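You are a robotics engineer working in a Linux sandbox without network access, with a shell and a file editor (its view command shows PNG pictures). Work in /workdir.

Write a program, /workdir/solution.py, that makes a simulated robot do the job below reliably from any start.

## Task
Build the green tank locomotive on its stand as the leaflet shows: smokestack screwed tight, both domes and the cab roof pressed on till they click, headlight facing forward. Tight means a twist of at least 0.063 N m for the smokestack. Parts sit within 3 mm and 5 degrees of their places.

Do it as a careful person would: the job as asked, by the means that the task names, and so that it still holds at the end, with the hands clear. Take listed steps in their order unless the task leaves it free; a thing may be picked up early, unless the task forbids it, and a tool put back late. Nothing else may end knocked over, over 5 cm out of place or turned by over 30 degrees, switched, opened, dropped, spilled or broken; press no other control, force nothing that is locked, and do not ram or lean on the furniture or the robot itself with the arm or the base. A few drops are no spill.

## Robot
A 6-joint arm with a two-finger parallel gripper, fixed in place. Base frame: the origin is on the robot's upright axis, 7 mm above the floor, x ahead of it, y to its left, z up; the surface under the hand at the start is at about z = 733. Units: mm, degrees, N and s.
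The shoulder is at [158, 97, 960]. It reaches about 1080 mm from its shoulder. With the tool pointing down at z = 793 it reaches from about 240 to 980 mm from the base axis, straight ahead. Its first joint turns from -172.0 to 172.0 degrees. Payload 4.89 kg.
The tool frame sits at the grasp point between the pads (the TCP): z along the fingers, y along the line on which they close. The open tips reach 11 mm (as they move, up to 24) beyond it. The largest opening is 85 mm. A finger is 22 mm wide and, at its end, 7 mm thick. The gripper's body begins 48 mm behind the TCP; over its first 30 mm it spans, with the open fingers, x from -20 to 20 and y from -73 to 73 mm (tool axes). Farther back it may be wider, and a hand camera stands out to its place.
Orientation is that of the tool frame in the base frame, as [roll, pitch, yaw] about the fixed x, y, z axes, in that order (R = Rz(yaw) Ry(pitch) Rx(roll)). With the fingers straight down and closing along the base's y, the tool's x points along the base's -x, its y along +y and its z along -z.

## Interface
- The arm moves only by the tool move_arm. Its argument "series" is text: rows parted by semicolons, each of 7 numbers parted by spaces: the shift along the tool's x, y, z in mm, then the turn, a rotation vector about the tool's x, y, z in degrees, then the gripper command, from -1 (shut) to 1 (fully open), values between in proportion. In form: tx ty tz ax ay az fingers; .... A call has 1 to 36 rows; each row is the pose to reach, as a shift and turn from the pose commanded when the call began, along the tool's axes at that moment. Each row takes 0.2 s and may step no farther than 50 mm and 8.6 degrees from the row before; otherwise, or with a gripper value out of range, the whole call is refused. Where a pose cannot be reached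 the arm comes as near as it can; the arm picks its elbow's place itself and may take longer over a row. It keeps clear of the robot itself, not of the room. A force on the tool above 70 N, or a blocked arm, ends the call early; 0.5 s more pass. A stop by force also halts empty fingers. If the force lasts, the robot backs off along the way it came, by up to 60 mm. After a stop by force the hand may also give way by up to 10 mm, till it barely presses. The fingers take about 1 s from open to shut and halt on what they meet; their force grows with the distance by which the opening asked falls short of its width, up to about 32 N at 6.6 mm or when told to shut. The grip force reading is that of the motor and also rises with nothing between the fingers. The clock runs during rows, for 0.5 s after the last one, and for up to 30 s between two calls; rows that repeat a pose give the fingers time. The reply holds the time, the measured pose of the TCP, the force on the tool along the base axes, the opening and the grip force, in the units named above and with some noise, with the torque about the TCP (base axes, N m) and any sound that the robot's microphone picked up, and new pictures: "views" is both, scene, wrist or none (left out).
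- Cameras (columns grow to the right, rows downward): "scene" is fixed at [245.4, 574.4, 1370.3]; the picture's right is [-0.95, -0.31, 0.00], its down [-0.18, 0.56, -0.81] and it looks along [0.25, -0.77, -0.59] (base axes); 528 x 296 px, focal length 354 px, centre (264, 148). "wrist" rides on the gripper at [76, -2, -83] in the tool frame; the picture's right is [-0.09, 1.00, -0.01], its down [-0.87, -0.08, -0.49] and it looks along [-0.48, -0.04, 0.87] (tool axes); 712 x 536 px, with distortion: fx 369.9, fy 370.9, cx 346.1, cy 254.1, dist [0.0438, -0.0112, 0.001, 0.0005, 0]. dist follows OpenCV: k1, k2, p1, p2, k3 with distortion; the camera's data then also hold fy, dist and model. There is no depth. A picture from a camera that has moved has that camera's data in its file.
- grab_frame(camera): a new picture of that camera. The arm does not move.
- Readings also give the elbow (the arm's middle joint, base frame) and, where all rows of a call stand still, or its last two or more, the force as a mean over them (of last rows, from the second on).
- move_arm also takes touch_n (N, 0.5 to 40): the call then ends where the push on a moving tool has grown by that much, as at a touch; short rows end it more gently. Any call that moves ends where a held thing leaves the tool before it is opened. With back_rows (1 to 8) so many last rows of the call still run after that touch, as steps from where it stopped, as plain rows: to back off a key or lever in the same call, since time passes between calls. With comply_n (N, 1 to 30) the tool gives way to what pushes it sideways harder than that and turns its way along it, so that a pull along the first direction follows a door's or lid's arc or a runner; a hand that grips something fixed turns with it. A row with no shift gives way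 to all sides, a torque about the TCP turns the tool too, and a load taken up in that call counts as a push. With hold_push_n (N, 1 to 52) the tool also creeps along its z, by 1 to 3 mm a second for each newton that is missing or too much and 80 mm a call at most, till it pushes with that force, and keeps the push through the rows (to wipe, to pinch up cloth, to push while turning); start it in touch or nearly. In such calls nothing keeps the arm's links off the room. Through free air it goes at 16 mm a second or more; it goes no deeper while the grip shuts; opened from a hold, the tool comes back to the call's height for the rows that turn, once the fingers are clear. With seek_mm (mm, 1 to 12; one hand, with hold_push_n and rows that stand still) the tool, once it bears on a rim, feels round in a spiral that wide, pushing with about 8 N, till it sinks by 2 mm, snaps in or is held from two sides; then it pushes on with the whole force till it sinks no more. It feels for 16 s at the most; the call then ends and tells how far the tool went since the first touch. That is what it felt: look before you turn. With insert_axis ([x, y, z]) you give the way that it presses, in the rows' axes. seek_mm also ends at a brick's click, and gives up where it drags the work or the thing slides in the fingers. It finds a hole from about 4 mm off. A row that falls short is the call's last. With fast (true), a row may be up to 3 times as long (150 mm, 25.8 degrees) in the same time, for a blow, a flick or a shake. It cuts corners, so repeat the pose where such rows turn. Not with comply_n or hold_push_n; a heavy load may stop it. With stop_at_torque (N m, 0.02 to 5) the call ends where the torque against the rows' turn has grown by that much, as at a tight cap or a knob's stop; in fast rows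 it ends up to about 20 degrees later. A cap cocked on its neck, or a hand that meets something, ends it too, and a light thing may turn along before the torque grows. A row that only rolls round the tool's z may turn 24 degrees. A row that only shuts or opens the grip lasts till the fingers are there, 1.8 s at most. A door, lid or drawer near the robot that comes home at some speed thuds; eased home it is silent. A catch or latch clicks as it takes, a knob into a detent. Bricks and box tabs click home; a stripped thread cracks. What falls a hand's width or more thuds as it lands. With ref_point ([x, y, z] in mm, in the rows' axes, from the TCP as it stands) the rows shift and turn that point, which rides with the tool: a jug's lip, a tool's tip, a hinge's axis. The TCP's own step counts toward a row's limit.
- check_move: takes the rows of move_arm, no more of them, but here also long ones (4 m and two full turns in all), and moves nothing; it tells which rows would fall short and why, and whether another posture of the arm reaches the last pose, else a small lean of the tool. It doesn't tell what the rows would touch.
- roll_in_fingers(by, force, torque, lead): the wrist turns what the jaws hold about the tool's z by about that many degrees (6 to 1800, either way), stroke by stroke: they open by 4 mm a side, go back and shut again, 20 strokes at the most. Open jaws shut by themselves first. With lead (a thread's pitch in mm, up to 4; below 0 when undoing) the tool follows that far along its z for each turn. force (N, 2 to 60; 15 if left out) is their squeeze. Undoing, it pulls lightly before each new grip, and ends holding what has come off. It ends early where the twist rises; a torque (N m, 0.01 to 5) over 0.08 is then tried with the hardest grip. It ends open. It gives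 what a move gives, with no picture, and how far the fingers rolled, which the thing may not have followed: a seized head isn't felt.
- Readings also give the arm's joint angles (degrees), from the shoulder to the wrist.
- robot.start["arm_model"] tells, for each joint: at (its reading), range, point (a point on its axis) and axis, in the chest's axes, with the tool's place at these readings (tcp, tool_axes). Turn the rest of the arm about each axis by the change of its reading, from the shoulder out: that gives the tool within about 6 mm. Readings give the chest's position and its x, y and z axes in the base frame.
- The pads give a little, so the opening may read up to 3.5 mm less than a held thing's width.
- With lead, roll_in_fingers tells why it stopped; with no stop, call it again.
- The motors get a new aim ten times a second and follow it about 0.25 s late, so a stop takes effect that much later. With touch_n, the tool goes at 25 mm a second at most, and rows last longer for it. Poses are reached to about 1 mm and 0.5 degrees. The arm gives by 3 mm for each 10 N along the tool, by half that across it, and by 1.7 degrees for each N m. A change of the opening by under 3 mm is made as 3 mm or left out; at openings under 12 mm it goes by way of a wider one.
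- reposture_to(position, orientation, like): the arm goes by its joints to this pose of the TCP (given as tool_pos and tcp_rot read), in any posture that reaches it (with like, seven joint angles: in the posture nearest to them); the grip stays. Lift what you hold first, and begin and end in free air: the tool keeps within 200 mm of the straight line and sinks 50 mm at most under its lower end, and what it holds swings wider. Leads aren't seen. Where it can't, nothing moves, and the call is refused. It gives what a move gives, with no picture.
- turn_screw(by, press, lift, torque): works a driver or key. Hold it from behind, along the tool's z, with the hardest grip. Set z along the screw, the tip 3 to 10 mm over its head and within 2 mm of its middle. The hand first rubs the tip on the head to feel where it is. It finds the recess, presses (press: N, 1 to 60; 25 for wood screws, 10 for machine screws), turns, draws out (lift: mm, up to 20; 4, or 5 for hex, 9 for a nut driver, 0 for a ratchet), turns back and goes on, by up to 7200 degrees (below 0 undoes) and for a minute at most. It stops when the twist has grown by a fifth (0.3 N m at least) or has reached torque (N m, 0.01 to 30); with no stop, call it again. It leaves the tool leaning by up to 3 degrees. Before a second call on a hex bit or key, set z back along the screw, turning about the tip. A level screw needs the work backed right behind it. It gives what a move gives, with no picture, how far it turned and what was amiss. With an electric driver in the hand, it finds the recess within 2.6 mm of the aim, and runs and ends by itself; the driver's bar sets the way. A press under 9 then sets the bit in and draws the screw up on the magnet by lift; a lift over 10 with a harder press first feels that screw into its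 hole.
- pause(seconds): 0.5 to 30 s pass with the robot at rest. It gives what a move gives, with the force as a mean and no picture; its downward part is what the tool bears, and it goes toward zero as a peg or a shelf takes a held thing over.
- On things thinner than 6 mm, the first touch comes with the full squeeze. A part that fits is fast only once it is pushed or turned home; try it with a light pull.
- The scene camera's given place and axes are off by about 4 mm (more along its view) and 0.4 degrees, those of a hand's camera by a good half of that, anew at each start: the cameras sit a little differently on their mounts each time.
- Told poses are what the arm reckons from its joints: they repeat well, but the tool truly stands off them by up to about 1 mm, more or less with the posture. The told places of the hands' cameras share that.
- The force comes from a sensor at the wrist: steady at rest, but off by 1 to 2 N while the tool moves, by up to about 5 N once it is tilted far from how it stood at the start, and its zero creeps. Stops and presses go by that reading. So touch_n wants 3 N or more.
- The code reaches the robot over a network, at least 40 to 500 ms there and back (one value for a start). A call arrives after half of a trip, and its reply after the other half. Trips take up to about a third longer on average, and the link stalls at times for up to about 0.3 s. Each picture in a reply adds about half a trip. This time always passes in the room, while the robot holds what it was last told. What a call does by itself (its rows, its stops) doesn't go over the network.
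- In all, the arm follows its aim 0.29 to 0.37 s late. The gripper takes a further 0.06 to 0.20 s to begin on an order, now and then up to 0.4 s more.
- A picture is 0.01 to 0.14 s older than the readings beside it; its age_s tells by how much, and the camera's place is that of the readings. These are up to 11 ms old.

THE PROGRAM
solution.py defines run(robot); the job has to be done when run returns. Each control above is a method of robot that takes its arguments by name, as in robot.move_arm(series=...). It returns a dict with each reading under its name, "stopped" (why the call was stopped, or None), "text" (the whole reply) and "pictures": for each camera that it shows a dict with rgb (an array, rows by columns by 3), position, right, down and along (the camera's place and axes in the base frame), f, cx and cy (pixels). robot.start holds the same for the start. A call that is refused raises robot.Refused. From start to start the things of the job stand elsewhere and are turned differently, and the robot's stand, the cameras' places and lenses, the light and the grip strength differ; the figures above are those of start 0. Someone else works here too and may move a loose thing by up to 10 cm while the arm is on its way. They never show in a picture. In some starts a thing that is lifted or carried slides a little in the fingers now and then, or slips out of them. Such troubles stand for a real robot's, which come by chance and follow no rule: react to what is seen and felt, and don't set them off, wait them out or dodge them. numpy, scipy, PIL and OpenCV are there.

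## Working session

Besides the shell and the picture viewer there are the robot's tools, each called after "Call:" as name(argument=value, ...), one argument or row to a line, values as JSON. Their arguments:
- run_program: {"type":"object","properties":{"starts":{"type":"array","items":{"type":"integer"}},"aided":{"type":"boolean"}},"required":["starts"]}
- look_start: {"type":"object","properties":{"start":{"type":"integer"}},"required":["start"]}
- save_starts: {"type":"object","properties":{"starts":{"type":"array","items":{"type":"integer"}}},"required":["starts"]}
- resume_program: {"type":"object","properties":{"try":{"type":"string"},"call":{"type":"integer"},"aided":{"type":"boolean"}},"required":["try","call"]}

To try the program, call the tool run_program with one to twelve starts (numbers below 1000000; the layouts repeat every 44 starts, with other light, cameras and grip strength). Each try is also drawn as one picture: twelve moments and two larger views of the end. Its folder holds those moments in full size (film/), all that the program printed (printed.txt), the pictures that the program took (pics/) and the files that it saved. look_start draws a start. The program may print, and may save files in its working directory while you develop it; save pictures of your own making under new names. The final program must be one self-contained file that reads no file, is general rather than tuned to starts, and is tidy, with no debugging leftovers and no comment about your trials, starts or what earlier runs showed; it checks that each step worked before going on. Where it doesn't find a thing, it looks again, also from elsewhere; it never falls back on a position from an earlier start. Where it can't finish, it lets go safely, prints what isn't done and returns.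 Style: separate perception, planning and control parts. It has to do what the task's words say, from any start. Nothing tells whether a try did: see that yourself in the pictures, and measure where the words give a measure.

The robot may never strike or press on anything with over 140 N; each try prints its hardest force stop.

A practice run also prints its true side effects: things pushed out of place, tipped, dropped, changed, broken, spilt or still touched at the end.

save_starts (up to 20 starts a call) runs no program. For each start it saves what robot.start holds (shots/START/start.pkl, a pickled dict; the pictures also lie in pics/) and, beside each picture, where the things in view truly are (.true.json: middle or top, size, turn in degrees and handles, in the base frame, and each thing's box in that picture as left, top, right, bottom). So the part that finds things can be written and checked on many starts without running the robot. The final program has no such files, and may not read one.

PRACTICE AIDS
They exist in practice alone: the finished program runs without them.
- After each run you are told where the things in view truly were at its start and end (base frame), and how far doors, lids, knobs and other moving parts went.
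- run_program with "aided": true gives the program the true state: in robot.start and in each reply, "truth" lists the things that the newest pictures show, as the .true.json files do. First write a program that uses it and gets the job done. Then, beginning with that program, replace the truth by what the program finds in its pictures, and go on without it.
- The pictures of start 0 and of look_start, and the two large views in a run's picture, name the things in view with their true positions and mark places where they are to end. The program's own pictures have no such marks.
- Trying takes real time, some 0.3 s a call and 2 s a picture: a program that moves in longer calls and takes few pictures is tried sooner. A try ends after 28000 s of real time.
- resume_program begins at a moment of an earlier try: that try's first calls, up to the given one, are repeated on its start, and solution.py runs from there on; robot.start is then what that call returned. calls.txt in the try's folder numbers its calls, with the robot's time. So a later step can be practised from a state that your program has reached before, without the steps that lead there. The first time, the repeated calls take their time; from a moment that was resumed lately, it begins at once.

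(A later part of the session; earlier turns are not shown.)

View /workdir/runs/016_start2/film.png

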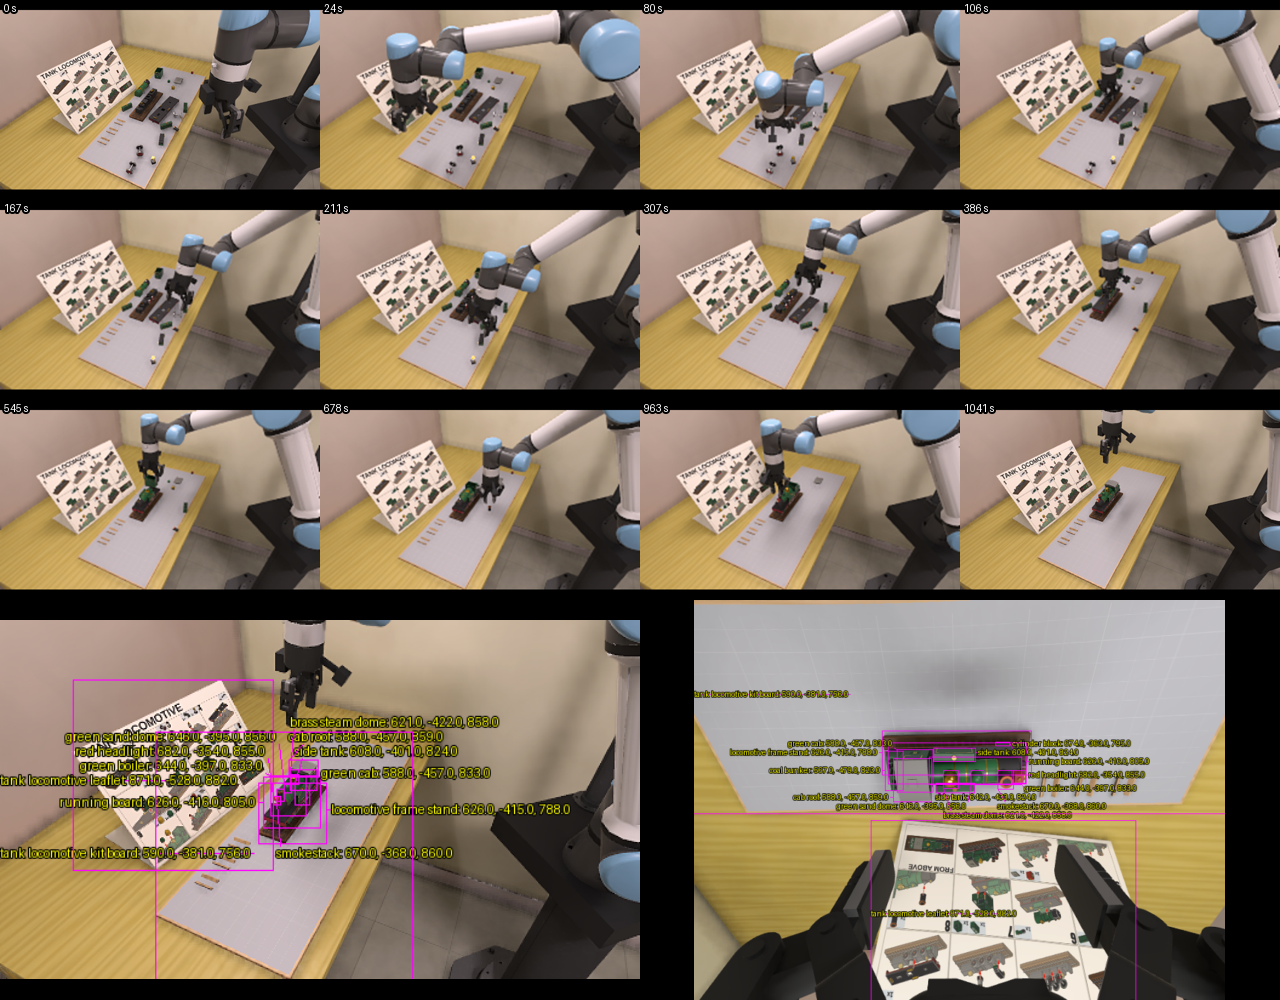

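```bash
cd /workdir && grep -v hunted runs/016_start2/log.txt | tail -42 | cut -c1-200; echo ======; grep -E "SETBACK|seated|lowered|rolled|pressed|regrasp|set down|calibrated|END" runs/016_start16/log.txt | cut -c1-200
```

```text
steam dome 0 call 281 867.3
 located 0.86 [-190.94   67.22    9.71] [ 0. -0.  1.]
 plan 18.96 0.42 0.49 34.96 34.96 [-0.   -0.   -1.    0.    0.   26.77]
  grip 18.96 18.5 52.4 [-0.3 -0.7  1.2] [-0.04  0.07 -0.05]
  hand [ 0.    0.21  0.18  0.04 -0.58 -0.03] [-0.11  0.25  0.55  0.08 -4.28 -0.03] [0.82 0.86]
  hand [ 0.07 -0.04 -0.    0.01  0.08 -0.  ] [ 1.21 -0.04 -1.67 -0.01  4.04 -0.  ] [0.62 0.8 ]
  host [ 0.62 -0.07  0.07  0.12  0.09  0.7 ] [   0.63 1095.09]
  lowered [ 0.63 -0.32  6.78 -0.11 -0.28  0.11] [-0.2 -0.4  1.7] []
  lowered [ 0.63 -0.32  6.78 -0.11 -0.28  0.11] [ 0.  -0.3  1.7] []
  lowered [ 0.23  1.28  0.38 -0.23 -0.36  0.01] [ 0.4 -0.4  2.4] ['heard: snap', 'stopped in row 3: it sank and bears again, or is held from two sides; the commanded pose is now the measured one']
  seated steam dome 1.1 0.15 0.66 94.85
headlight 0 call 299 913.1
 located 0.6 [-394.82  114.8     8.92] [0.02 0.02 1.  ]
 plan 11.97 0.85 1.33 27.97 27.97 [ 0.    0.   -1.    4.   -0.   27.49]
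  grip 11.97 12.0 54.1 [-0.6 -0.7  2.2] [ 0.36  0.08 -0.12]
  hand [-0.12  0.27 -0.06  0.07  0.81 -0.11] [-0.09  0.31 -0.07  0.09  1.33 -0.12] [0.57 0.58]
  hand [ 0.26 -0.03  0.21 -0.01  0.03 -0.01] [ 1.34 -0.08 -0.8  -0.04  1.79 -0.02] [0.57 0.59]
  host [ 0.14  0.38 -0.02 -0.   -0.02  0.41] [  0.41 213.31]
  lowered [-0.44 -0.2   0.17  0.2  -0.26  0.16] [-0.1 -1.7  2.4] []
  seated headlight 1.25 0.52 0.78 277.26
cab roof 0 call 316 963.0
 located 0.61 [-272.55   68.37    8.42] [-0. -0.  1.]
 plan 41.91 0.41 2.26 57.91 49.91 [-0.    0.   -1.    0.   -0.   25.43]
  grip 41.91 42.0 63.7 [-0.1 -0.8  1.7] [ 0.86 -0.01  0.66]
  hand [-0.17 -0.01  0.06 -0.01  0.15 -0.11] [-0.2  -0.02  0.1  -0.03  0.13 -0.11] [0.64 0.64]
  hand [ 0.01  0.1  -0.14 -0.03  0.06  0.26] [ 0.16  0.08 -0.36 -0.01  0.21  0.31] [0.76 0.76]
  host [-0.2  -0.12  0.04 -0.   -0.    0.29] [  0.62 849.62]
  lowered [ 0.68 -0.1   0.61 -0.05 -0.   -0.09] [ 0.  -0.8  2.4] []
  seated cab roof 0.97 0.44 0.78 476.92
  pressed [-1.1  1.1  7.8] True -1.23
  seated running board 0.55 0.61 0.75 1465.09
  seated left side tank 0.74 2.3 0.72 1224.68
  seated right side tank 0.59 1.2 0.73 535.03
  seated boiler 0.64 1.26 0.58 2337.06
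  seated cab 0.16 0.26 0.56 1090.41
  seated coal bunker 0.52 0.51 0.79 246.77
  seated smokestack 0.39 0.28 0.67 775.29
  seated sand dome 0.13 0.12 0.5 262.56
  seated steam dome 0.84 0.4 0.62 331.5
  seated headlight 0.9 0.99 0.7 531.3
  seated cab roof 0.55 0.43 0.81 1372.75
END 348 992.99
======
calibrated 0.94 [-2.8  -1.04 -0.96] 0.58
  lowered [ 0.07 -0.38  0.71  0.1  -0.31 -0.06] [0.1 0.1 1.6] []
  seated rear wheelset 1.14 0.17 0.76 367.16
SETBACK it no longer lies where it was
  lowered [ 0.35 -0.49  0.99 -0.21  0.13 -0.15] [ 0.3 -0.4  1.2] []
  seated middle wheelset 1.1 0.28 0.76 375.84
  lowered [ 0.26  0.23  1.86 -0.01 -0.21  0.28] [0.6 0.7 1.4] []
  seated front wheelset 1.08 0.41 0.77 384.78
  lowered [-0.01 -0.45  0.49  0.16 -0.02 -0.12] [0.  0.4 1.1] []
  seated cylinder block 0.92 0.28 0.65 646.23
  lowered [-0.08 -0.09 -0.27 -0.15  0.04 -0.06] [0.4 0.1 1.6] []
  seated motor 0.48 0.57 0.7 369.53
  lowered [-0.43  0.49 17.1   0.38 -0.03  0.01] [ 0.2 -0.4  1.5] []
  lowered [ 0.17 -0.01 17.    0.38 -0.03  0.01] [ 0.3 -0.2  2. ] []
  lowered [ 2.97  0.09 10.3   0.44  0.18  0.01] [0.1 0.1 0.9] ['stopped in row 3: it sank and bears again, or is held from two sides; the commanded pose is now the measured one']
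  lowered [ 2.87  0.09 10.3   0.37  0.25  0.  ] [-0.2 -0.1  1.3] []
  lowered [ 0.19 -0.29  0.4   0.13 -0.46  0.23] [-0.5 -0.3  0.8] []
  seated running board 0.4 0.39 0.76 1952.14
  lowered [ 0.34 -0.32 -0.63  0.12  0.26  0.17] [ 0.9 -0.4  2.7] []
  seated left side tank 0.24 0.68 0.72 1139.91
  lowered [ 0.45 -0.29  2.7   0.01 -0.22 -0.11] [0.  0.2 1.8] []
  lowered [ 0.25 -0.49  2.7   0.12  0.21 -0.11] [0.5 0.  1.9] []
  lowered [ 2.05 -0.49 -2.1   0.52  0.8  -0.11] [-0.2 -0.8  2.5] ['stopped in row 3: it sank and bears again, or is held from two sides; the commanded pose is now the measured one']
  seated right side tank 1.41 2.07 0.81 1137.05
  lowered [-0.05  0.36  0.29  0.18 -0.19 -0.22] [-0.5  0.3  0.6] []
  seated boiler 0.4 0.36 0.8 2129.37
  lowered [ 0.39  0.1   0.14  0.   -0.03  0.09] [0.  0.  1.1] []
  seated cab 0.58 0.23 0.71 1463.88
  lowered [-0.17  0.04  0.13  0.11 -0.16  0.12] [-0.3 -0.3  0.7] []
  seated coal bunker 0.58 0.41 0.66 480.57
SETBACK it no longer lies where it was
 regrasp 15.04 3.8 0.15 31.04 31.04 [  1.    -0.     0.   -20.97   0.    15.51]
  set down -0.38
 regrasp 15.04 4.0 6.63 31.04 31.04 [-0.87 -0.   -0.5  20.52  0.   22.74]
  set down 0.88
  lowered [ 0.35 -0.39 -0.03 -0.07 -0.19  0.11] [0.  0.  0.6] []
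  seated smokestack 0.96 0.06 0.83 352.42
  rolled the twist at the wrist rose to the torque asked for 973.0 -1.94 
  rolled the twist at the wrist rose to the torque asked for 6.0 -1.94 
  lowered [-0.36 -0.04 -1.25 -0.24 -0.25  0.04] [ 0.5 -0.3  1. ] ['heard: snap']
  seated sand dome 0.59 0.13 0.56 120.33
  lowered [ 0.06 -0.38 -1.   -0.04  0.03 -0.31] [ 0.  -0.7  0.7] ['heard: snap']
  seated steam dome 1.22 0.38 0.68 133.69
  lowered [ 0.25  0.03  0.21 -0.02  0.14 -0.14] [0.5 0.  0.8] []
  seated headlight 0.2 0.3 0.81 340.57
  lowered [-0.1  -0.07  0.46 -0.07 -0.09 -0.01] [-0.3 -0.5  1.4] []
  seated cab roof 0.82 0.07 0.87 584.4
  pressed [-1.4  4.  35.9] True -1.88
  seated running board 0.9 0.89 0.83 1733.38
  seated left side tank 0.59 1.52 0.81 1430.95
  seated right side tank 1.01 1.24 0.78 623.04
  seated boiler 1.02 0.96 0.69 2576.03
  seated cab 0.19 0.57 0.72 1277.63
  seated coal bunker 0.93 0.44 0.72 301.65
  seated smokestack 0.87 0.62 0.77 897.08
  seated sand dome 0.72 0.55 0.57 309.75
  seated steam dome 1.3 0.36 0.72 391.06
  seated headlight 0.57 0.54 0.78 560.78
  seated cab roof 0.34 0.32 0.82 1576.54
END 376 994.98
```

View /workdir/runs/016_start2/sheet1.jpg

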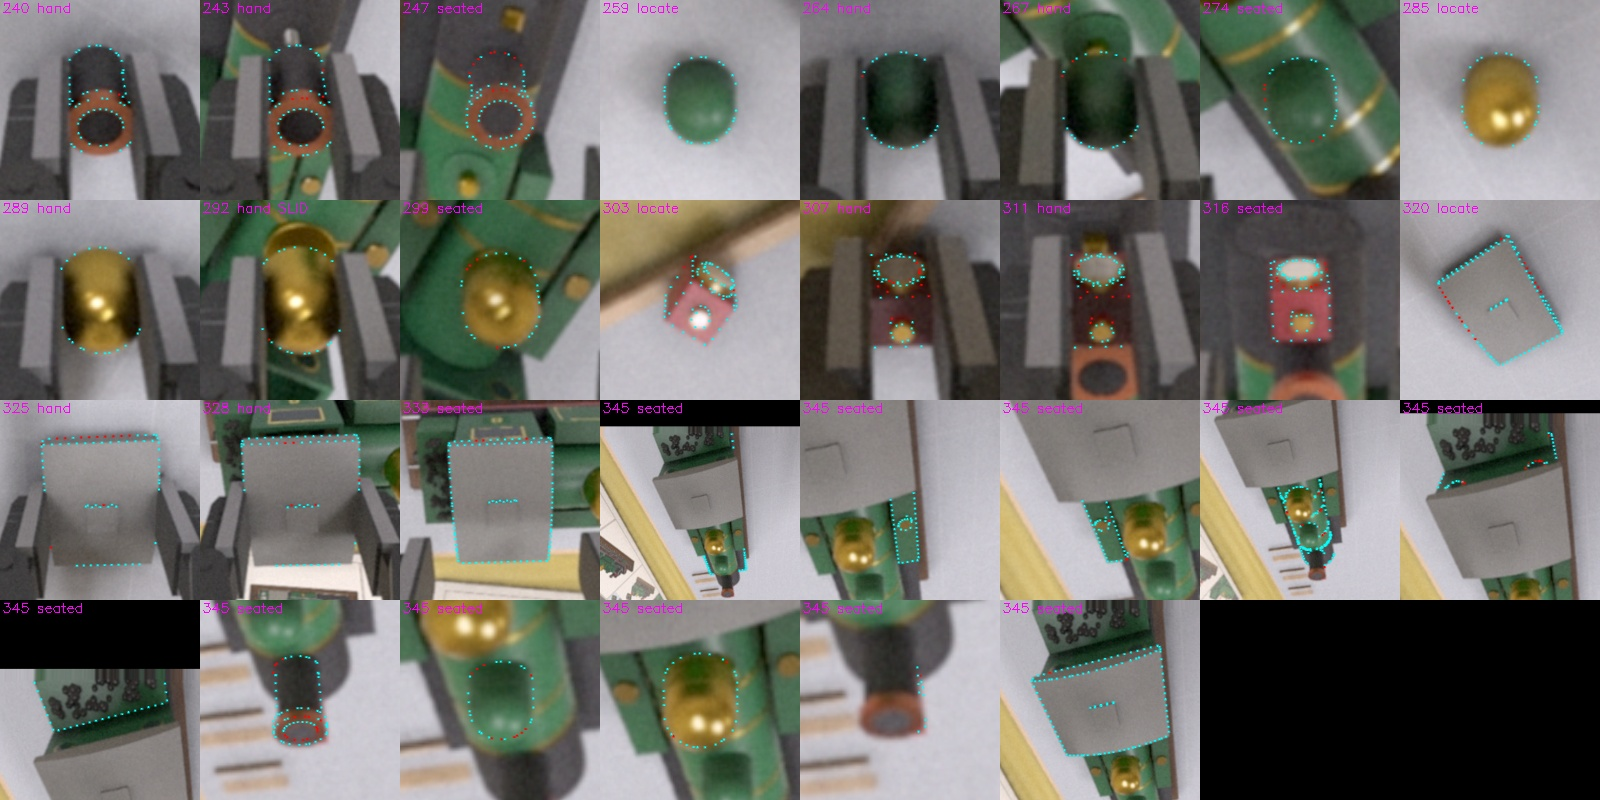

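```bash
cd /workdir && cat src/30_perception.py src/35_site.py
```

```text
# ======================================================================================
# Perception: pictures, and matching a body's edges in them
# ======================================================================================

def tool_pose(reading):
    rotation = Rotation.from_euler("xyz", reading["tcp_rot"], degrees=True)
    return pose(rotation.as_matrix(), reading["tool_pos"])


def camera_pose(picture):
    axes = np.array([picture["right"], picture["down"], picture["along"]], float).T
    return pose(Rotation.from_matrix(axes).as_matrix(), picture["position"])


def sample(image, pixels, interpolation=cv2.INTER_LINEAR):
    """An image's values at a grid of (column, row) places."""
    return cv2.remap(image, np.asarray(pixels, np.float32), None, interpolation,
                     borderMode=cv2.BORDER_REPLICATE)


class View:
    """An undistorted picture, with the places of its camera and of the hand before it."""

    def __init__(self, reading, camera="wrist", correction=np.eye(4)):
        picture = reading["pictures"][camera]
        self.lens = np.array([[picture["f"], 0, picture["cx"]],
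                              [0, picture.get("fy", picture["f"]), picture["cy"]], [0, 0, 1]], float)
        self.focal = float(picture["f"])
        rgb = np.asarray(picture["rgb"], np.float32)
        self.size = np.array(rgb.shape[1::-1])
        source = cv2.initUndistortRectifyMap(
            self.lens, np.array(picture.get("dist", np.zeros(5)), float), None, self.lens,
            tuple(self.size), cv2.CV_32FC2)[0]
        self.rgb = np.clip(sample(rgb, source, cv2.INTER_CUBIC), 0, 255)
        self.told = camera_pose(picture)
        self.camera = self.told @ correction
        self.tool, self.opening = tool_pose(reading), reading["width"]
        self.hand = [(hand_body(self.opening), self.tool)] if camera == "wrist" else []
        self.filled = self.inside(source, 1)
        self.free = self.filled & ~self.cover(self.hand, 3)

    def project(self, points):
        """Pixels of points that are given in the camera's frame."""
        scaled = points[..., :2] / np.maximum(points[..., 2:], 1.0)
        return scaled * self.lens[[0, 1], [0, 1]] + self.lens[:2, 2]

    def pixels(self, points):
        return self.project(carry(inverse(self.camera), points))

    def inside(self, pixels, margin=3):
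        return ((pixels > margin) & (pixels < self.size - 1 - margin)).all(axis=-1)

    def read(self, image, points):
        """What an image of this view shows at a grid of points; nothing outside the picture."""
        return cv2.remap(np.asarray(image, np.float32), self.pixels(points).astype(np.float32), None,
                         cv2.INTER_LINEAR, borderMode=cv2.BORDER_CONSTANT)

    def shows(self, point):
        return bool(self.read(self.free, point[None, None]) > 0.99)

    def cover(self, placed, grow=0, material=None):
        """The pixels that some (body, frame) pairs hide, or just their pieces of one material."""
        mask = np.zeros(self.rgb.shape[:2], np.uint8)
        for body, frame in placed:
            to_camera = inverse(self.camera) @ frame
            for solid in (s for s in body.solids if material in (None, s.material)):
                corners = carry(to_camera, solid.corners)
                if corners[:, 2].max() > 1:
                    hull = cv2.convexHull(np.round(self.project(corners) * 4).astype(np.int32))
                    cv2.fillConvexPoly(mask, hull, 1, cv2.LINE_8, 2)
        return cv2.dilate(mask, np.ones((2 * grow + 1,) * 2, np.uint8)) > 0

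    @cached_property
    def smooth(self):
        return cv2.GaussianBlur(self.rgb, (0, 0), 0.8)

    @cached_property
    def brightness(self):
        return self.smooth.mean(axis=2)

    @cached_property
    def warmth(self):
        """High on wood, near zero on the mat and on paper; beside it, where that can be told."""
        warmth = np.log(self.smooth[..., 0] + 5) - np.log(self.smooth[..., 2] + 5)
        return np.dstack([warmth, self.free & (self.brightness > 40)])


class Outline:
    """The edges that a body shows in a view, each with the picture's edges found across it."""

    STEP = 0.5

    def __init__(self, view, body, frame, reach, others=()):
        self.view = view
        self.choose_edges(body, frame, others)
        if len(self.points):
            self.search(reach)

    def choose_edges(self, body, frame, others):
        view = self.view
        ends, share, length, normals, sharp = body.edges
        to_camera = inverse(view.camera) @ frame
        eye = inverse(to_camera)[:3, 3]
        a, b = body.corners[ends[:, 0]], body.corners[ends[:, 1]]
        points = a + share[:, None] * (b - a)
        facing = (np.einsum("nkj,nj->nk", normals, eye - points) > 0).sum(axis=1)
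        pixels = view.project(carry(to_camera, points))
        index = np.flatnonzero(((facing == 1) | sharp & (facing == 2)) & view.inside(pixels))
        index = index[view.filled[tuple(pixels[index, ::-1].T.astype(int))]]
        rays = points[index] - eye
        distance = np.linalg.norm(rays, axis=1)
        across = np.cross(rays / distance[:, None], unit(b[index] - a[index]))
        seen_length = length[index] * np.linalg.norm(across, axis=1) * view.focal / distance
        across = unit(across) * (0.6 * distance / view.focal)[:, None]
        sides = unit(np.vstack([rays - across, rays + across]))
        depth, material, normal = (v.reshape(2, len(rays), *v.shape[1:]) for v in body.cast(eye, sides))
        depth = np.minimum(depth, 1e4)
        real = (material[0] != material[1]) | ((normal[0] * normal[1]).sum(axis=1) < 0.85)
        beside = sides.reshape(normal.shape) * depth[..., None] - rays
        adjoins = abs((beside * normal).sum(axis=2)) < np.where(sharp[index], 0.35, 0.75)
        adjoins &= abs(depth - distance) < 6
        real &= adjoins.any(axis=0) & (adjoins | (depth > distance - 0.5)).all(axis=0)
        real &= (material != COAL).all(axis=0)
        for other, place in (*view.hand, *others):
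            into = inverse(place) @ frame
            blocked = other.cast(carry(into, eye), sides @ into[:3, :3].T)[0].reshape(2, -1)
            real &= blocked.min(axis=0) > distance - 1.5
        self.index = index[real]
        self.points, self.pixels = points[self.index], pixels[self.index]
        self.materials, self.length = material[:, real], seen_length[real]
        along = unit(view.project(carry(to_camera, self.points + 0.1 * unit(b - a)[self.index])) - self.pixels)
        self.normals = np.column_stack([-along[:, 1], along[:, 0]])

    def search(self, reach):
        """Find the strongest colour steps within reach (pixels) of each edge point."""
        offsets = np.arange(-reach - 1.5, reach + 1.6, self.STEP)
        line = self.pixels[:, None] + offsets[:, None] * self.normals[:, None]
        along = (self.normals[:, ::-1] * (1, -1))[:, None]
        profile = sum(sample(self.view.rgb, line + k * along, cv2.INTER_CUBIC) for k in (-1.2, 0, 1.2)) / 3
        slope = np.linalg.norm(profile[:, 3:] - profile[:, :-3], axis=2)
        before, peak, after = slope[:, :-2], slope[:, 1:-1], slope[:, 2:]
        exact = offsets[2:-3] + self.STEP * (0.5 + 0.5 * (after - before) / np.maximum(2 * peak - before - after, 1e-3))
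        strength = peak ** 2 / (peak ** 2 + 12.0 ** 2) * (peak >= before) * (peak > after)
        strength *= np.sqrt(peak / (cv2.dilate(peak, np.ones((1, 15))) + 1e-3))
        best = np.argsort(-strength, axis=1)[:, :2 + round(reach / 3)]
        self.offsets = np.clip(np.take_along_axis(exact, best, 1), -50, 50)
        self.strength = np.take_along_axis(strength, best, 1)

    def residuals(self, frame, tolerance):
        """Points in the base frame, pixel errors, their gradients by the points, and support."""
        view = self.view
        points = carry(frame, self.points)
        local = carry(inverse(view.camera), points)
        moved = ((view.project(local) - self.pixels) * self.normals).sum(axis=1)
        errors = moved[:, None] - self.offsets
        support = self.strength * np.exp(-0.5 * (errors / tolerance) ** 2)
        pick = np.arange(len(points)), support.argmax(axis=1)
        sideways = self.normals * view.focal / local[:, 2:]
        gradient = np.column_stack([sideways, -(sideways * local[:, :2]).sum(axis=1) / local[:, 2]])
        return points, errors[pick], gradient @ view.camera[:3, :3].T, support[pick]


@dataclass
class Belief:
    """Where a body should be: a pose, and its spread (mm and degrees) along some axes."""
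    frame: np.ndarray
    spread: tuple = (6, 6, 6, 12, 12, 12)
    axes: np.ndarray = field(default_factory=lambda: AXES)

    def stiffness(self):
        weights = np.kron(np.eye(2), self.axes) / np.append(self.spread[:3], np.radians(self.spread[3:]))
        return weights @ weights.T


def outlines(body, frame, views, reach, others=()):
    """A body's outline in each view that shows it, searched within reach (mm), and that in pixels."""
    for view in views:
        distance = np.linalg.norm(carry(frame, body.centre) - view.camera[:3, 3])
        pixels = float(np.clip(reach * view.focal / distance, 2, 24))
        outline = Outline(view, body, frame, pixels, others)
        if len(outline.points) > 3:
            yield outline, pixels


def edge_weights(outline, support, tolerance):
    return support * outline.length / (5 * tolerance ** 2)


def fit_edges(body, belief, views, reaches, others=(), frame=None):
    """The pose at which a body's edges lie best on those in the pictures, coarse to fine."""
    frame = belief.frame if frame is None else frame
    stiffness = belief.stiffness()
    for reach in reaches:
        found = list(outlines(body, frame, views, reach, others))
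        for narrowing in (0.5, 0.4, 0.33):
            pivot = carry(frame, body.centre)
            normal, pull = stiffness.copy(), stiffness @ step_between(belief.frame, frame, body.centre)
            for outline, pixels in found:
                points, errors, gradient, support = outline.residuals(frame, narrowing * pixels)
                jacobian = np.hstack([gradient, np.cross(points - pivot, gradient)])
                weighted = jacobian.T * edge_weights(outline, support, narrowing * pixels)
                normal += weighted @ jacobian
                pull += weighted @ errors
            frame = nudged(frame, -np.linalg.solve(normal, pull), pivot)
    return frame


def edge_scores(body, frame, rivals, view, reach):
    """For many poses within reach of a frame, the share of a body's edges that each puts on edges."""
    for outline, pixels in outlines(body, frame, [view], reach):
        steps = np.arange(-40, 41) * pixels / 36
        nearness = np.exp(-0.5 * ((steps[:, None, None] - outline.offsets) / max(1.0, pixels / 16)) ** 2)
        support = (nearness * outline.strength).max(axis=2)
        moved = view.project(carry(inverse(view.camera) @ rivals, outline.points)) - outline.pixels
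        rows = np.clip(np.round((moved * outline.normals).sum(axis=2) * 36 / pixels), -40, 40).astype(int) + 40
        return np.take_along_axis(support, rows, 0) @ outline.length / outline.length.sum()
    return np.zeros(len(rivals))


def sideways_shift(body, frame, view, reach):
    """The shift across the line of sight, within reach, that puts most of a body's edges on edges."""
    across = swing(Z, carry(frame, body.centre) - view.camera[:3, 3])
    shifts = grid(*[np.linspace(-reach, reach, 25)] * 2, 0).reshape(-1, 3) @ across.T
    return shifts[edge_scores(body, frame, poses(shifts, 0 * shifts) @ frame, view, reach).argmax()]


def edge_support(body, frame, views, others=()):
    """The share of a body's edges that the pictures bear out, and their length in pixels."""
    borne = length = 0.0
    for outline, pixels in outlines(body, frame, views, 1.2, others):
        borne += outline.residuals(frame, max(0.9, 0.35 * pixels))[3] @ outline.length
        length += outline.length.sum()
    return borne / max(length, 20.0), length
# ======================================================================================
# Perception: the workplace, from the board down to the stand and the leaflet
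# ======================================================================================

NOMINAL_SURFACE, NOMINAL_SCALE = 748.0, 0.96


@dataclass(eq=False)
class Thing:
    """Something in the room. slack is how much farther the hand keeps from it."""
    body: Body
    frame: np.ndarray
    kind: Kind = None
    slack: float = 0.0
    merit: float = 0.0

    @property
    def centre(self):
        return carry(self.frame, self.body.centre)

    @property
    def corners(self):
        return carry(self.frame, self.body.corners)

    def holds(self, points, margin):
        """Whether points lie within a margin of the thing's bounding box."""
        local = carry(inverse(self.frame), points)
        return ((local > self.body.low - margin) & (local < self.body.high + margin)).all(axis=-1)

    def overlaps(self, other):
        """Whether one of two things lies for a good part inside the other's bounding box."""
        return any(a.holds((carry(b.frame, b.body.wire) + b.centre) / 2, 1).mean() > 0.4
                   for a, b in ((self, other), (other, self)))


def placed(things):
    return [(thing.body, thing.frame) for thing in things]


class Site:
    """All that is known of the workplace."""

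    def __init__(self, frame, scale, leaflet):
        self.scale = scale
        self.stand = Thing(Body(stand_solids(), scale), frame)
        self.board = Thing(Body(board_solids(), scale, spacing=4), frame)
        self.leaflet = leaflet
        self.table = frame[2, 3] - BOARD_THICKNESS * scale
        self.bodies = {kind: Body(kind.solids, scale, 2.5 if kind in LARGEST_FIRST[:3] else 1.5)
                       for kind in LARGEST_FIRST}
        self.built = {}
        self.loose = []
        self.mat, self.wood = np.full(3, 5.2), np.array([0.0, -0.15, -0.55])

    @property
    def model(self):
        """The stand and all that is built on it."""
        return [self.stand, *self.built.values()]

    @property
    def things(self):
        return [self.board, self.leaflet, *self.model, *self.loose]

    @property
    def wanted(self):
        """The kinds of part that are still to be built in."""
        return [kind for kind in LARGEST_FIRST if any(seat.kind is kind and seat not in self.built for seat in LEAFLET)]

    def on_board(self, points):
        """Points in the stand's frame at nominal size, and how far inside the board's edge they lie."""
        local = carry(inverse(self.stand.frame), points) / self.scale
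        return local, np.minimum(BOARD_HALF[0] - abs(local[..., 0]),
                                 BOARD_HALF[1] - abs(local[..., 1] - BOARD_Y))

    def support(self, points):
        """The height of the table, the board or the model under some points."""
        sky = points.reshape(-1, 3) * (1, 1, 0) + Z * (self.table + 200)
        depths = np.full(len(sky), 200.0)
        for thing in (self.board, *self.model):
            near = np.flatnonzero(np.linalg.norm((sky - thing.centre)[:, :2], axis=1) < thing.body.radius)
            down = np.tile(-thing.frame[2, :3], (len(near), 1))
            depths[near] = np.minimum(depths[near], thing.body.cast(carry(inverse(thing.frame), sky[near]), down)[0])
        return (sky[:, 2] - depths).reshape(points.shape[:-1])

    def lay(self, body, frame):
        """How a body comes to lie when it is set down level at a frame and tips as the ground lets it."""
        for most in (0.2, 0.2, 0.1, 0.05, 0):
            points, centre = carry(frame, body.wire), carry(frame, body.centre)
            heights = self.support(points)
            room = points[:, 2] - heights
            if np.ptp(heights) < 1 or not most:
                return shift(z=-room.min()) @ frame
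            lifts = np.column_stack([np.ones(len(points)), np.cross(points - centre, Z)[:, :2]])
            rise, *tip = linprog((1, 0, 0), -lifts, room, bounds=[(None, None), *[(-most, most)] * 2]).x
            if rise > -room.min() - 0.1:
                return shift(z=-room.min()) @ frame
            frame = nudged(frame, np.array([0, 0, rise, *tip, 0]), centre)

    def rests(self, body, frame, reach):
        """The different ways in which a body that is set down within reach of a frame may lie."""
        frames = []
        for aside in reach * np.array([(0, 0), (1, 0), (-1, 0), (0, 1), (0, -1)]) @ self.stand.frame[:3, :2].T:
            lying = shift(*-aside) @ self.lay(body, shift(*aside) @ frame)
            if all(gap(lying, other)[0] > 3 or gap(lying, other)[1] > 200 / body.radius for other in frames):
                frames.append(lying)
        level = len(frames) == 1 and gap(frames[0], frame)[1] < 0.5
        sink, lean = (0.4, 0.7) if level else (2, min(10, 200 / body.radius))
        return [Belief(lying, (3, 3, sink, lean, lean, min(14, 300 / body.radius))) for lying in frames]

    def host(self, seat):
        return next(thing for thing in self.model if thing.kind is seat.host)

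    def place(self, seat):
        return self.host(seat).frame @ shift(*np.multiply(seat.place, self.scale))


def find_board(views):
    """The rough pose of the pale board on the wooden table, with y toward the robot; or None."""
    cell = 6.0
    plane = grid(np.arange(-350, 1300, cell), np.arange(-1200, 1200, cell), NOMINAL_SURFACE)
    wood = mat = np.zeros(plane.shape[:2], np.float32)
    for view in views:
        warmth, light = view.read(view.warmth, plane), view.read(view.brightness, plane)
        woodiness = (2 * ramp(warmth[..., 0], 0.1, 0.4) - 1) * warmth[..., 1]
        level = np.median(light[woodiness > 0.5]) if (woodiness > 0.5).any() else 100.0
        wood, mat = np.maximum(wood, woodiness), np.maximum(mat, -woodiness * ramp(light / level, 0.6, 0.9))
    window, matches = grid(*[np.arange(-80, 81) * cell] * 2, 0), []
    for angle in np.arange(0, 180, 3.0):
        outside = (abs(window @ turn(Z, angle))[..., :2] - np.multiply(BOARD_HALF, NOMINAL_SCALE)).max(axis=2)
        inner, ring = outside < 0, (outside >= 0) & (outside < 45)
        score = cv2.filter2D(mat - wood, -1, inner / inner.sum() - ring / ring.sum(),
                             borderType=cv2.BORDER_CONSTANT)
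        matches.append((score.max(), pose(turn(Z, angle), plane.reshape(-1, 3)[score.argmax()])))
    score, board = max(matches, key=lambda match: match[0])
    if score < 0.45:
        return None
    return board @ turned(Z, 180) if board[:2, 1] @ board[:2, 3] > 0 else board


def border_contrast(views, inner, outer):
    """For each row of point pairs, the share that lies with inner off the wood and outer on it."""
    contrast, seen = 0, 0.5
    for view in views:
        a, b = view.read(view.warmth, inner), view.read(view.warmth, outer)
        both = a[..., 1] * b[..., 1] > 0.99
        contrast, seen = contrast + both * np.tanh((b[..., 0] - a[..., 0]) / 0.25), seen + both
    return (contrast / seen).mean(axis=1)


def level_poses(frame, trials):
    """A frame shifted by each trial's x, y, z and turned about its own z by the fourth number."""
    return frame @ poses(trials[:, :3], trials[:, 3:4] * Z)


def fit_board(rough, views):
    """The board's pose and the kit's size, from the border between the mat and its wooden rim."""
    half = np.subtract(BOARD_HALF, BOARD_RIM)

    def border(out):
        xs, ys = (np.linspace(-0.95, 0.95, n) * h for n, h in zip((20, 10), half))
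        return np.vstack([*grid(xs, span(0, half[1] + out), 0), *grid(span(0, half[0] + out), ys, 0)])

    sides = [np.vstack([border(sign * out) for out in (1, 3, 9, 25)]) for sign in (-1, 1)]

    def score(trials):
        frames, scales = level_poses(rough, trials), NOMINAL_SCALE + trials[:, 4, None, None]
        return border_contrast(views, *(carry(frames, side * scales) for side in sides))

    best = climb(score, (15, 15, 8, 2, 0.03), rounds=18)[0]
    return level_poses(rough, best[None])[0], NOMINAL_SCALE + best[4]


def rough_calibration(frame, scale, views):
    """Shifts of the stand and of the camera on its mount that explain where each view sees the stand."""
    body, correction = Body(stand_solids(), scale), np.eye(4)
    for reach in (10, 6, 3):
        rows, seen = [0.2 * np.eye(6)], [np.zeros(6)]
        for view in views:
            view.camera = view.told @ correction
            sight = unit(carry(frame, body.centre) - view.camera[:3, 3])
            rows.append((AXES - np.outer(sight, sight)) @ np.hstack([AXES, -view.camera[:3, :3]]))
            seen.append(sideways_shift(body, frame, view, reach))
        step = np.linalg.lstsq(np.vstack(rows), np.concatenate(seen))[0]
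        frame, correction = shift(*step[:3]) @ frame, correction @ shift(*step[3:])
    return frame, correction


def calibrate(frame, scale, views):
    """Fit the stand's pose and size together with the error in the hand camera's given place."""
    views = [view for view in views if view.shows(carry(frame, 30 * Z))]
    (frame, correction), nominal = rough_calibration(frame, scale, views), scale
    spread = np.concatenate([(30, 30, 30), np.radians((0.1, 0.1, 10)), (3, 3, 3), np.radians((0.3,) * 3), [0.04]])
    for reach in (3, 3, 2, 2, 1.5, 1, 1, 1):
        body = Body(stand_solids(), scale)
        for view in views:
            view.camera = view.told @ correction
        drift = np.concatenate([np.zeros(3), np.cross(Z, frame[:3, 2]), step_between(np.eye(4), correction),
                                [scale / nominal - 1]])
        normal, pull = np.diag(spread ** -2), drift / spread ** 2
        for outline, pixels in outlines(body, frame, views, reach):
            points, errors, gradient, support = outline.residuals(frame, 0.4 * pixels)
            camera, arms = outline.view.camera, points - frame[:3, 3]
            seen = gradient @ camera[:3, :3]
            jacobian = np.column_stack([gradient, np.cross(arms, gradient), -seen,
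                                        -np.cross(carry(inverse(camera), points), seen),
                                        (arms * gradient).sum(axis=1)])
            weighted = jacobian.T * edge_weights(outline, support, 0.4 * pixels)
            normal += weighted @ jacobian
            pull += weighted @ errors
        step = -np.linalg.solve(normal, pull)
        frame, scale = nudged(frame, step[:6], frame[:3, 3]), scale * (1 + step[12])
        correction = correction @ nudged(np.eye(4), step[6:12], np.zeros(3))
    return frame, scale, correction, min(edge_support(body, frame, [view])[0] for view in views)


def find_stand(board, scale, views):
    """The stand's pose, trying the board both ways round; or None."""
    body = Body(stand_solids(), scale)
    guesses = [Belief(board @ turned(Z, angle) @ shift(y=-BOARD_Y * scale), (3, 3, 3, 0.1, 0.1, 1))
               for angle in (0, 180)]
    frames = [fit_edges(body, guess, views, (4, 3, 2)) for guess in guesses]
    supports = [edge_support(body, frame, views)[0] for frame in frames]
    return frames[np.argmax(supports)] if max(supports) > 0.45 else None


def find_leaflet(board, scale, views):
    """The leaflet that leans behind the board, told by its white margin against the wood; or None."""
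    lean = turned(X, -LEAFLET_SLOPE)
    rough = board @ shift(y=-BOARD_HALF[1] - 45, z=-BOARD_THICKNESS * scale)

    def border(out):
        points = np.vstack([*grid(np.linspace(-190, 190, 20), [out], 0),
                            *grid(span(0, LEAFLET_HALF + out), np.linspace(-10, -90, 8), 0)])
        return np.maximum(carry(lean, points), (-np.inf, -np.inf, 0))

    sides = [np.vstack([border(sign * out) for out in (2, 6, 18, 45)]) for sign in (-1, 1)]

    def score(trials):
        return border_contrast(views, *(carry(level_poses(rough, trials), side) for side in sides))

    best, contrast = climb(score, (60, 25, 0.01, 4), rounds=14, count=200)
    sheet = Body([box(PAPER, LEAFLET_HALF, (-LEAFLET_HEIGHT, 0), (-4, 0))], spacing=8)
    return Thing(sheet, level_poses(rough, best[None])[0] @ lean, slack=4, merit=contrast) if contrast > 0.2 else None
```

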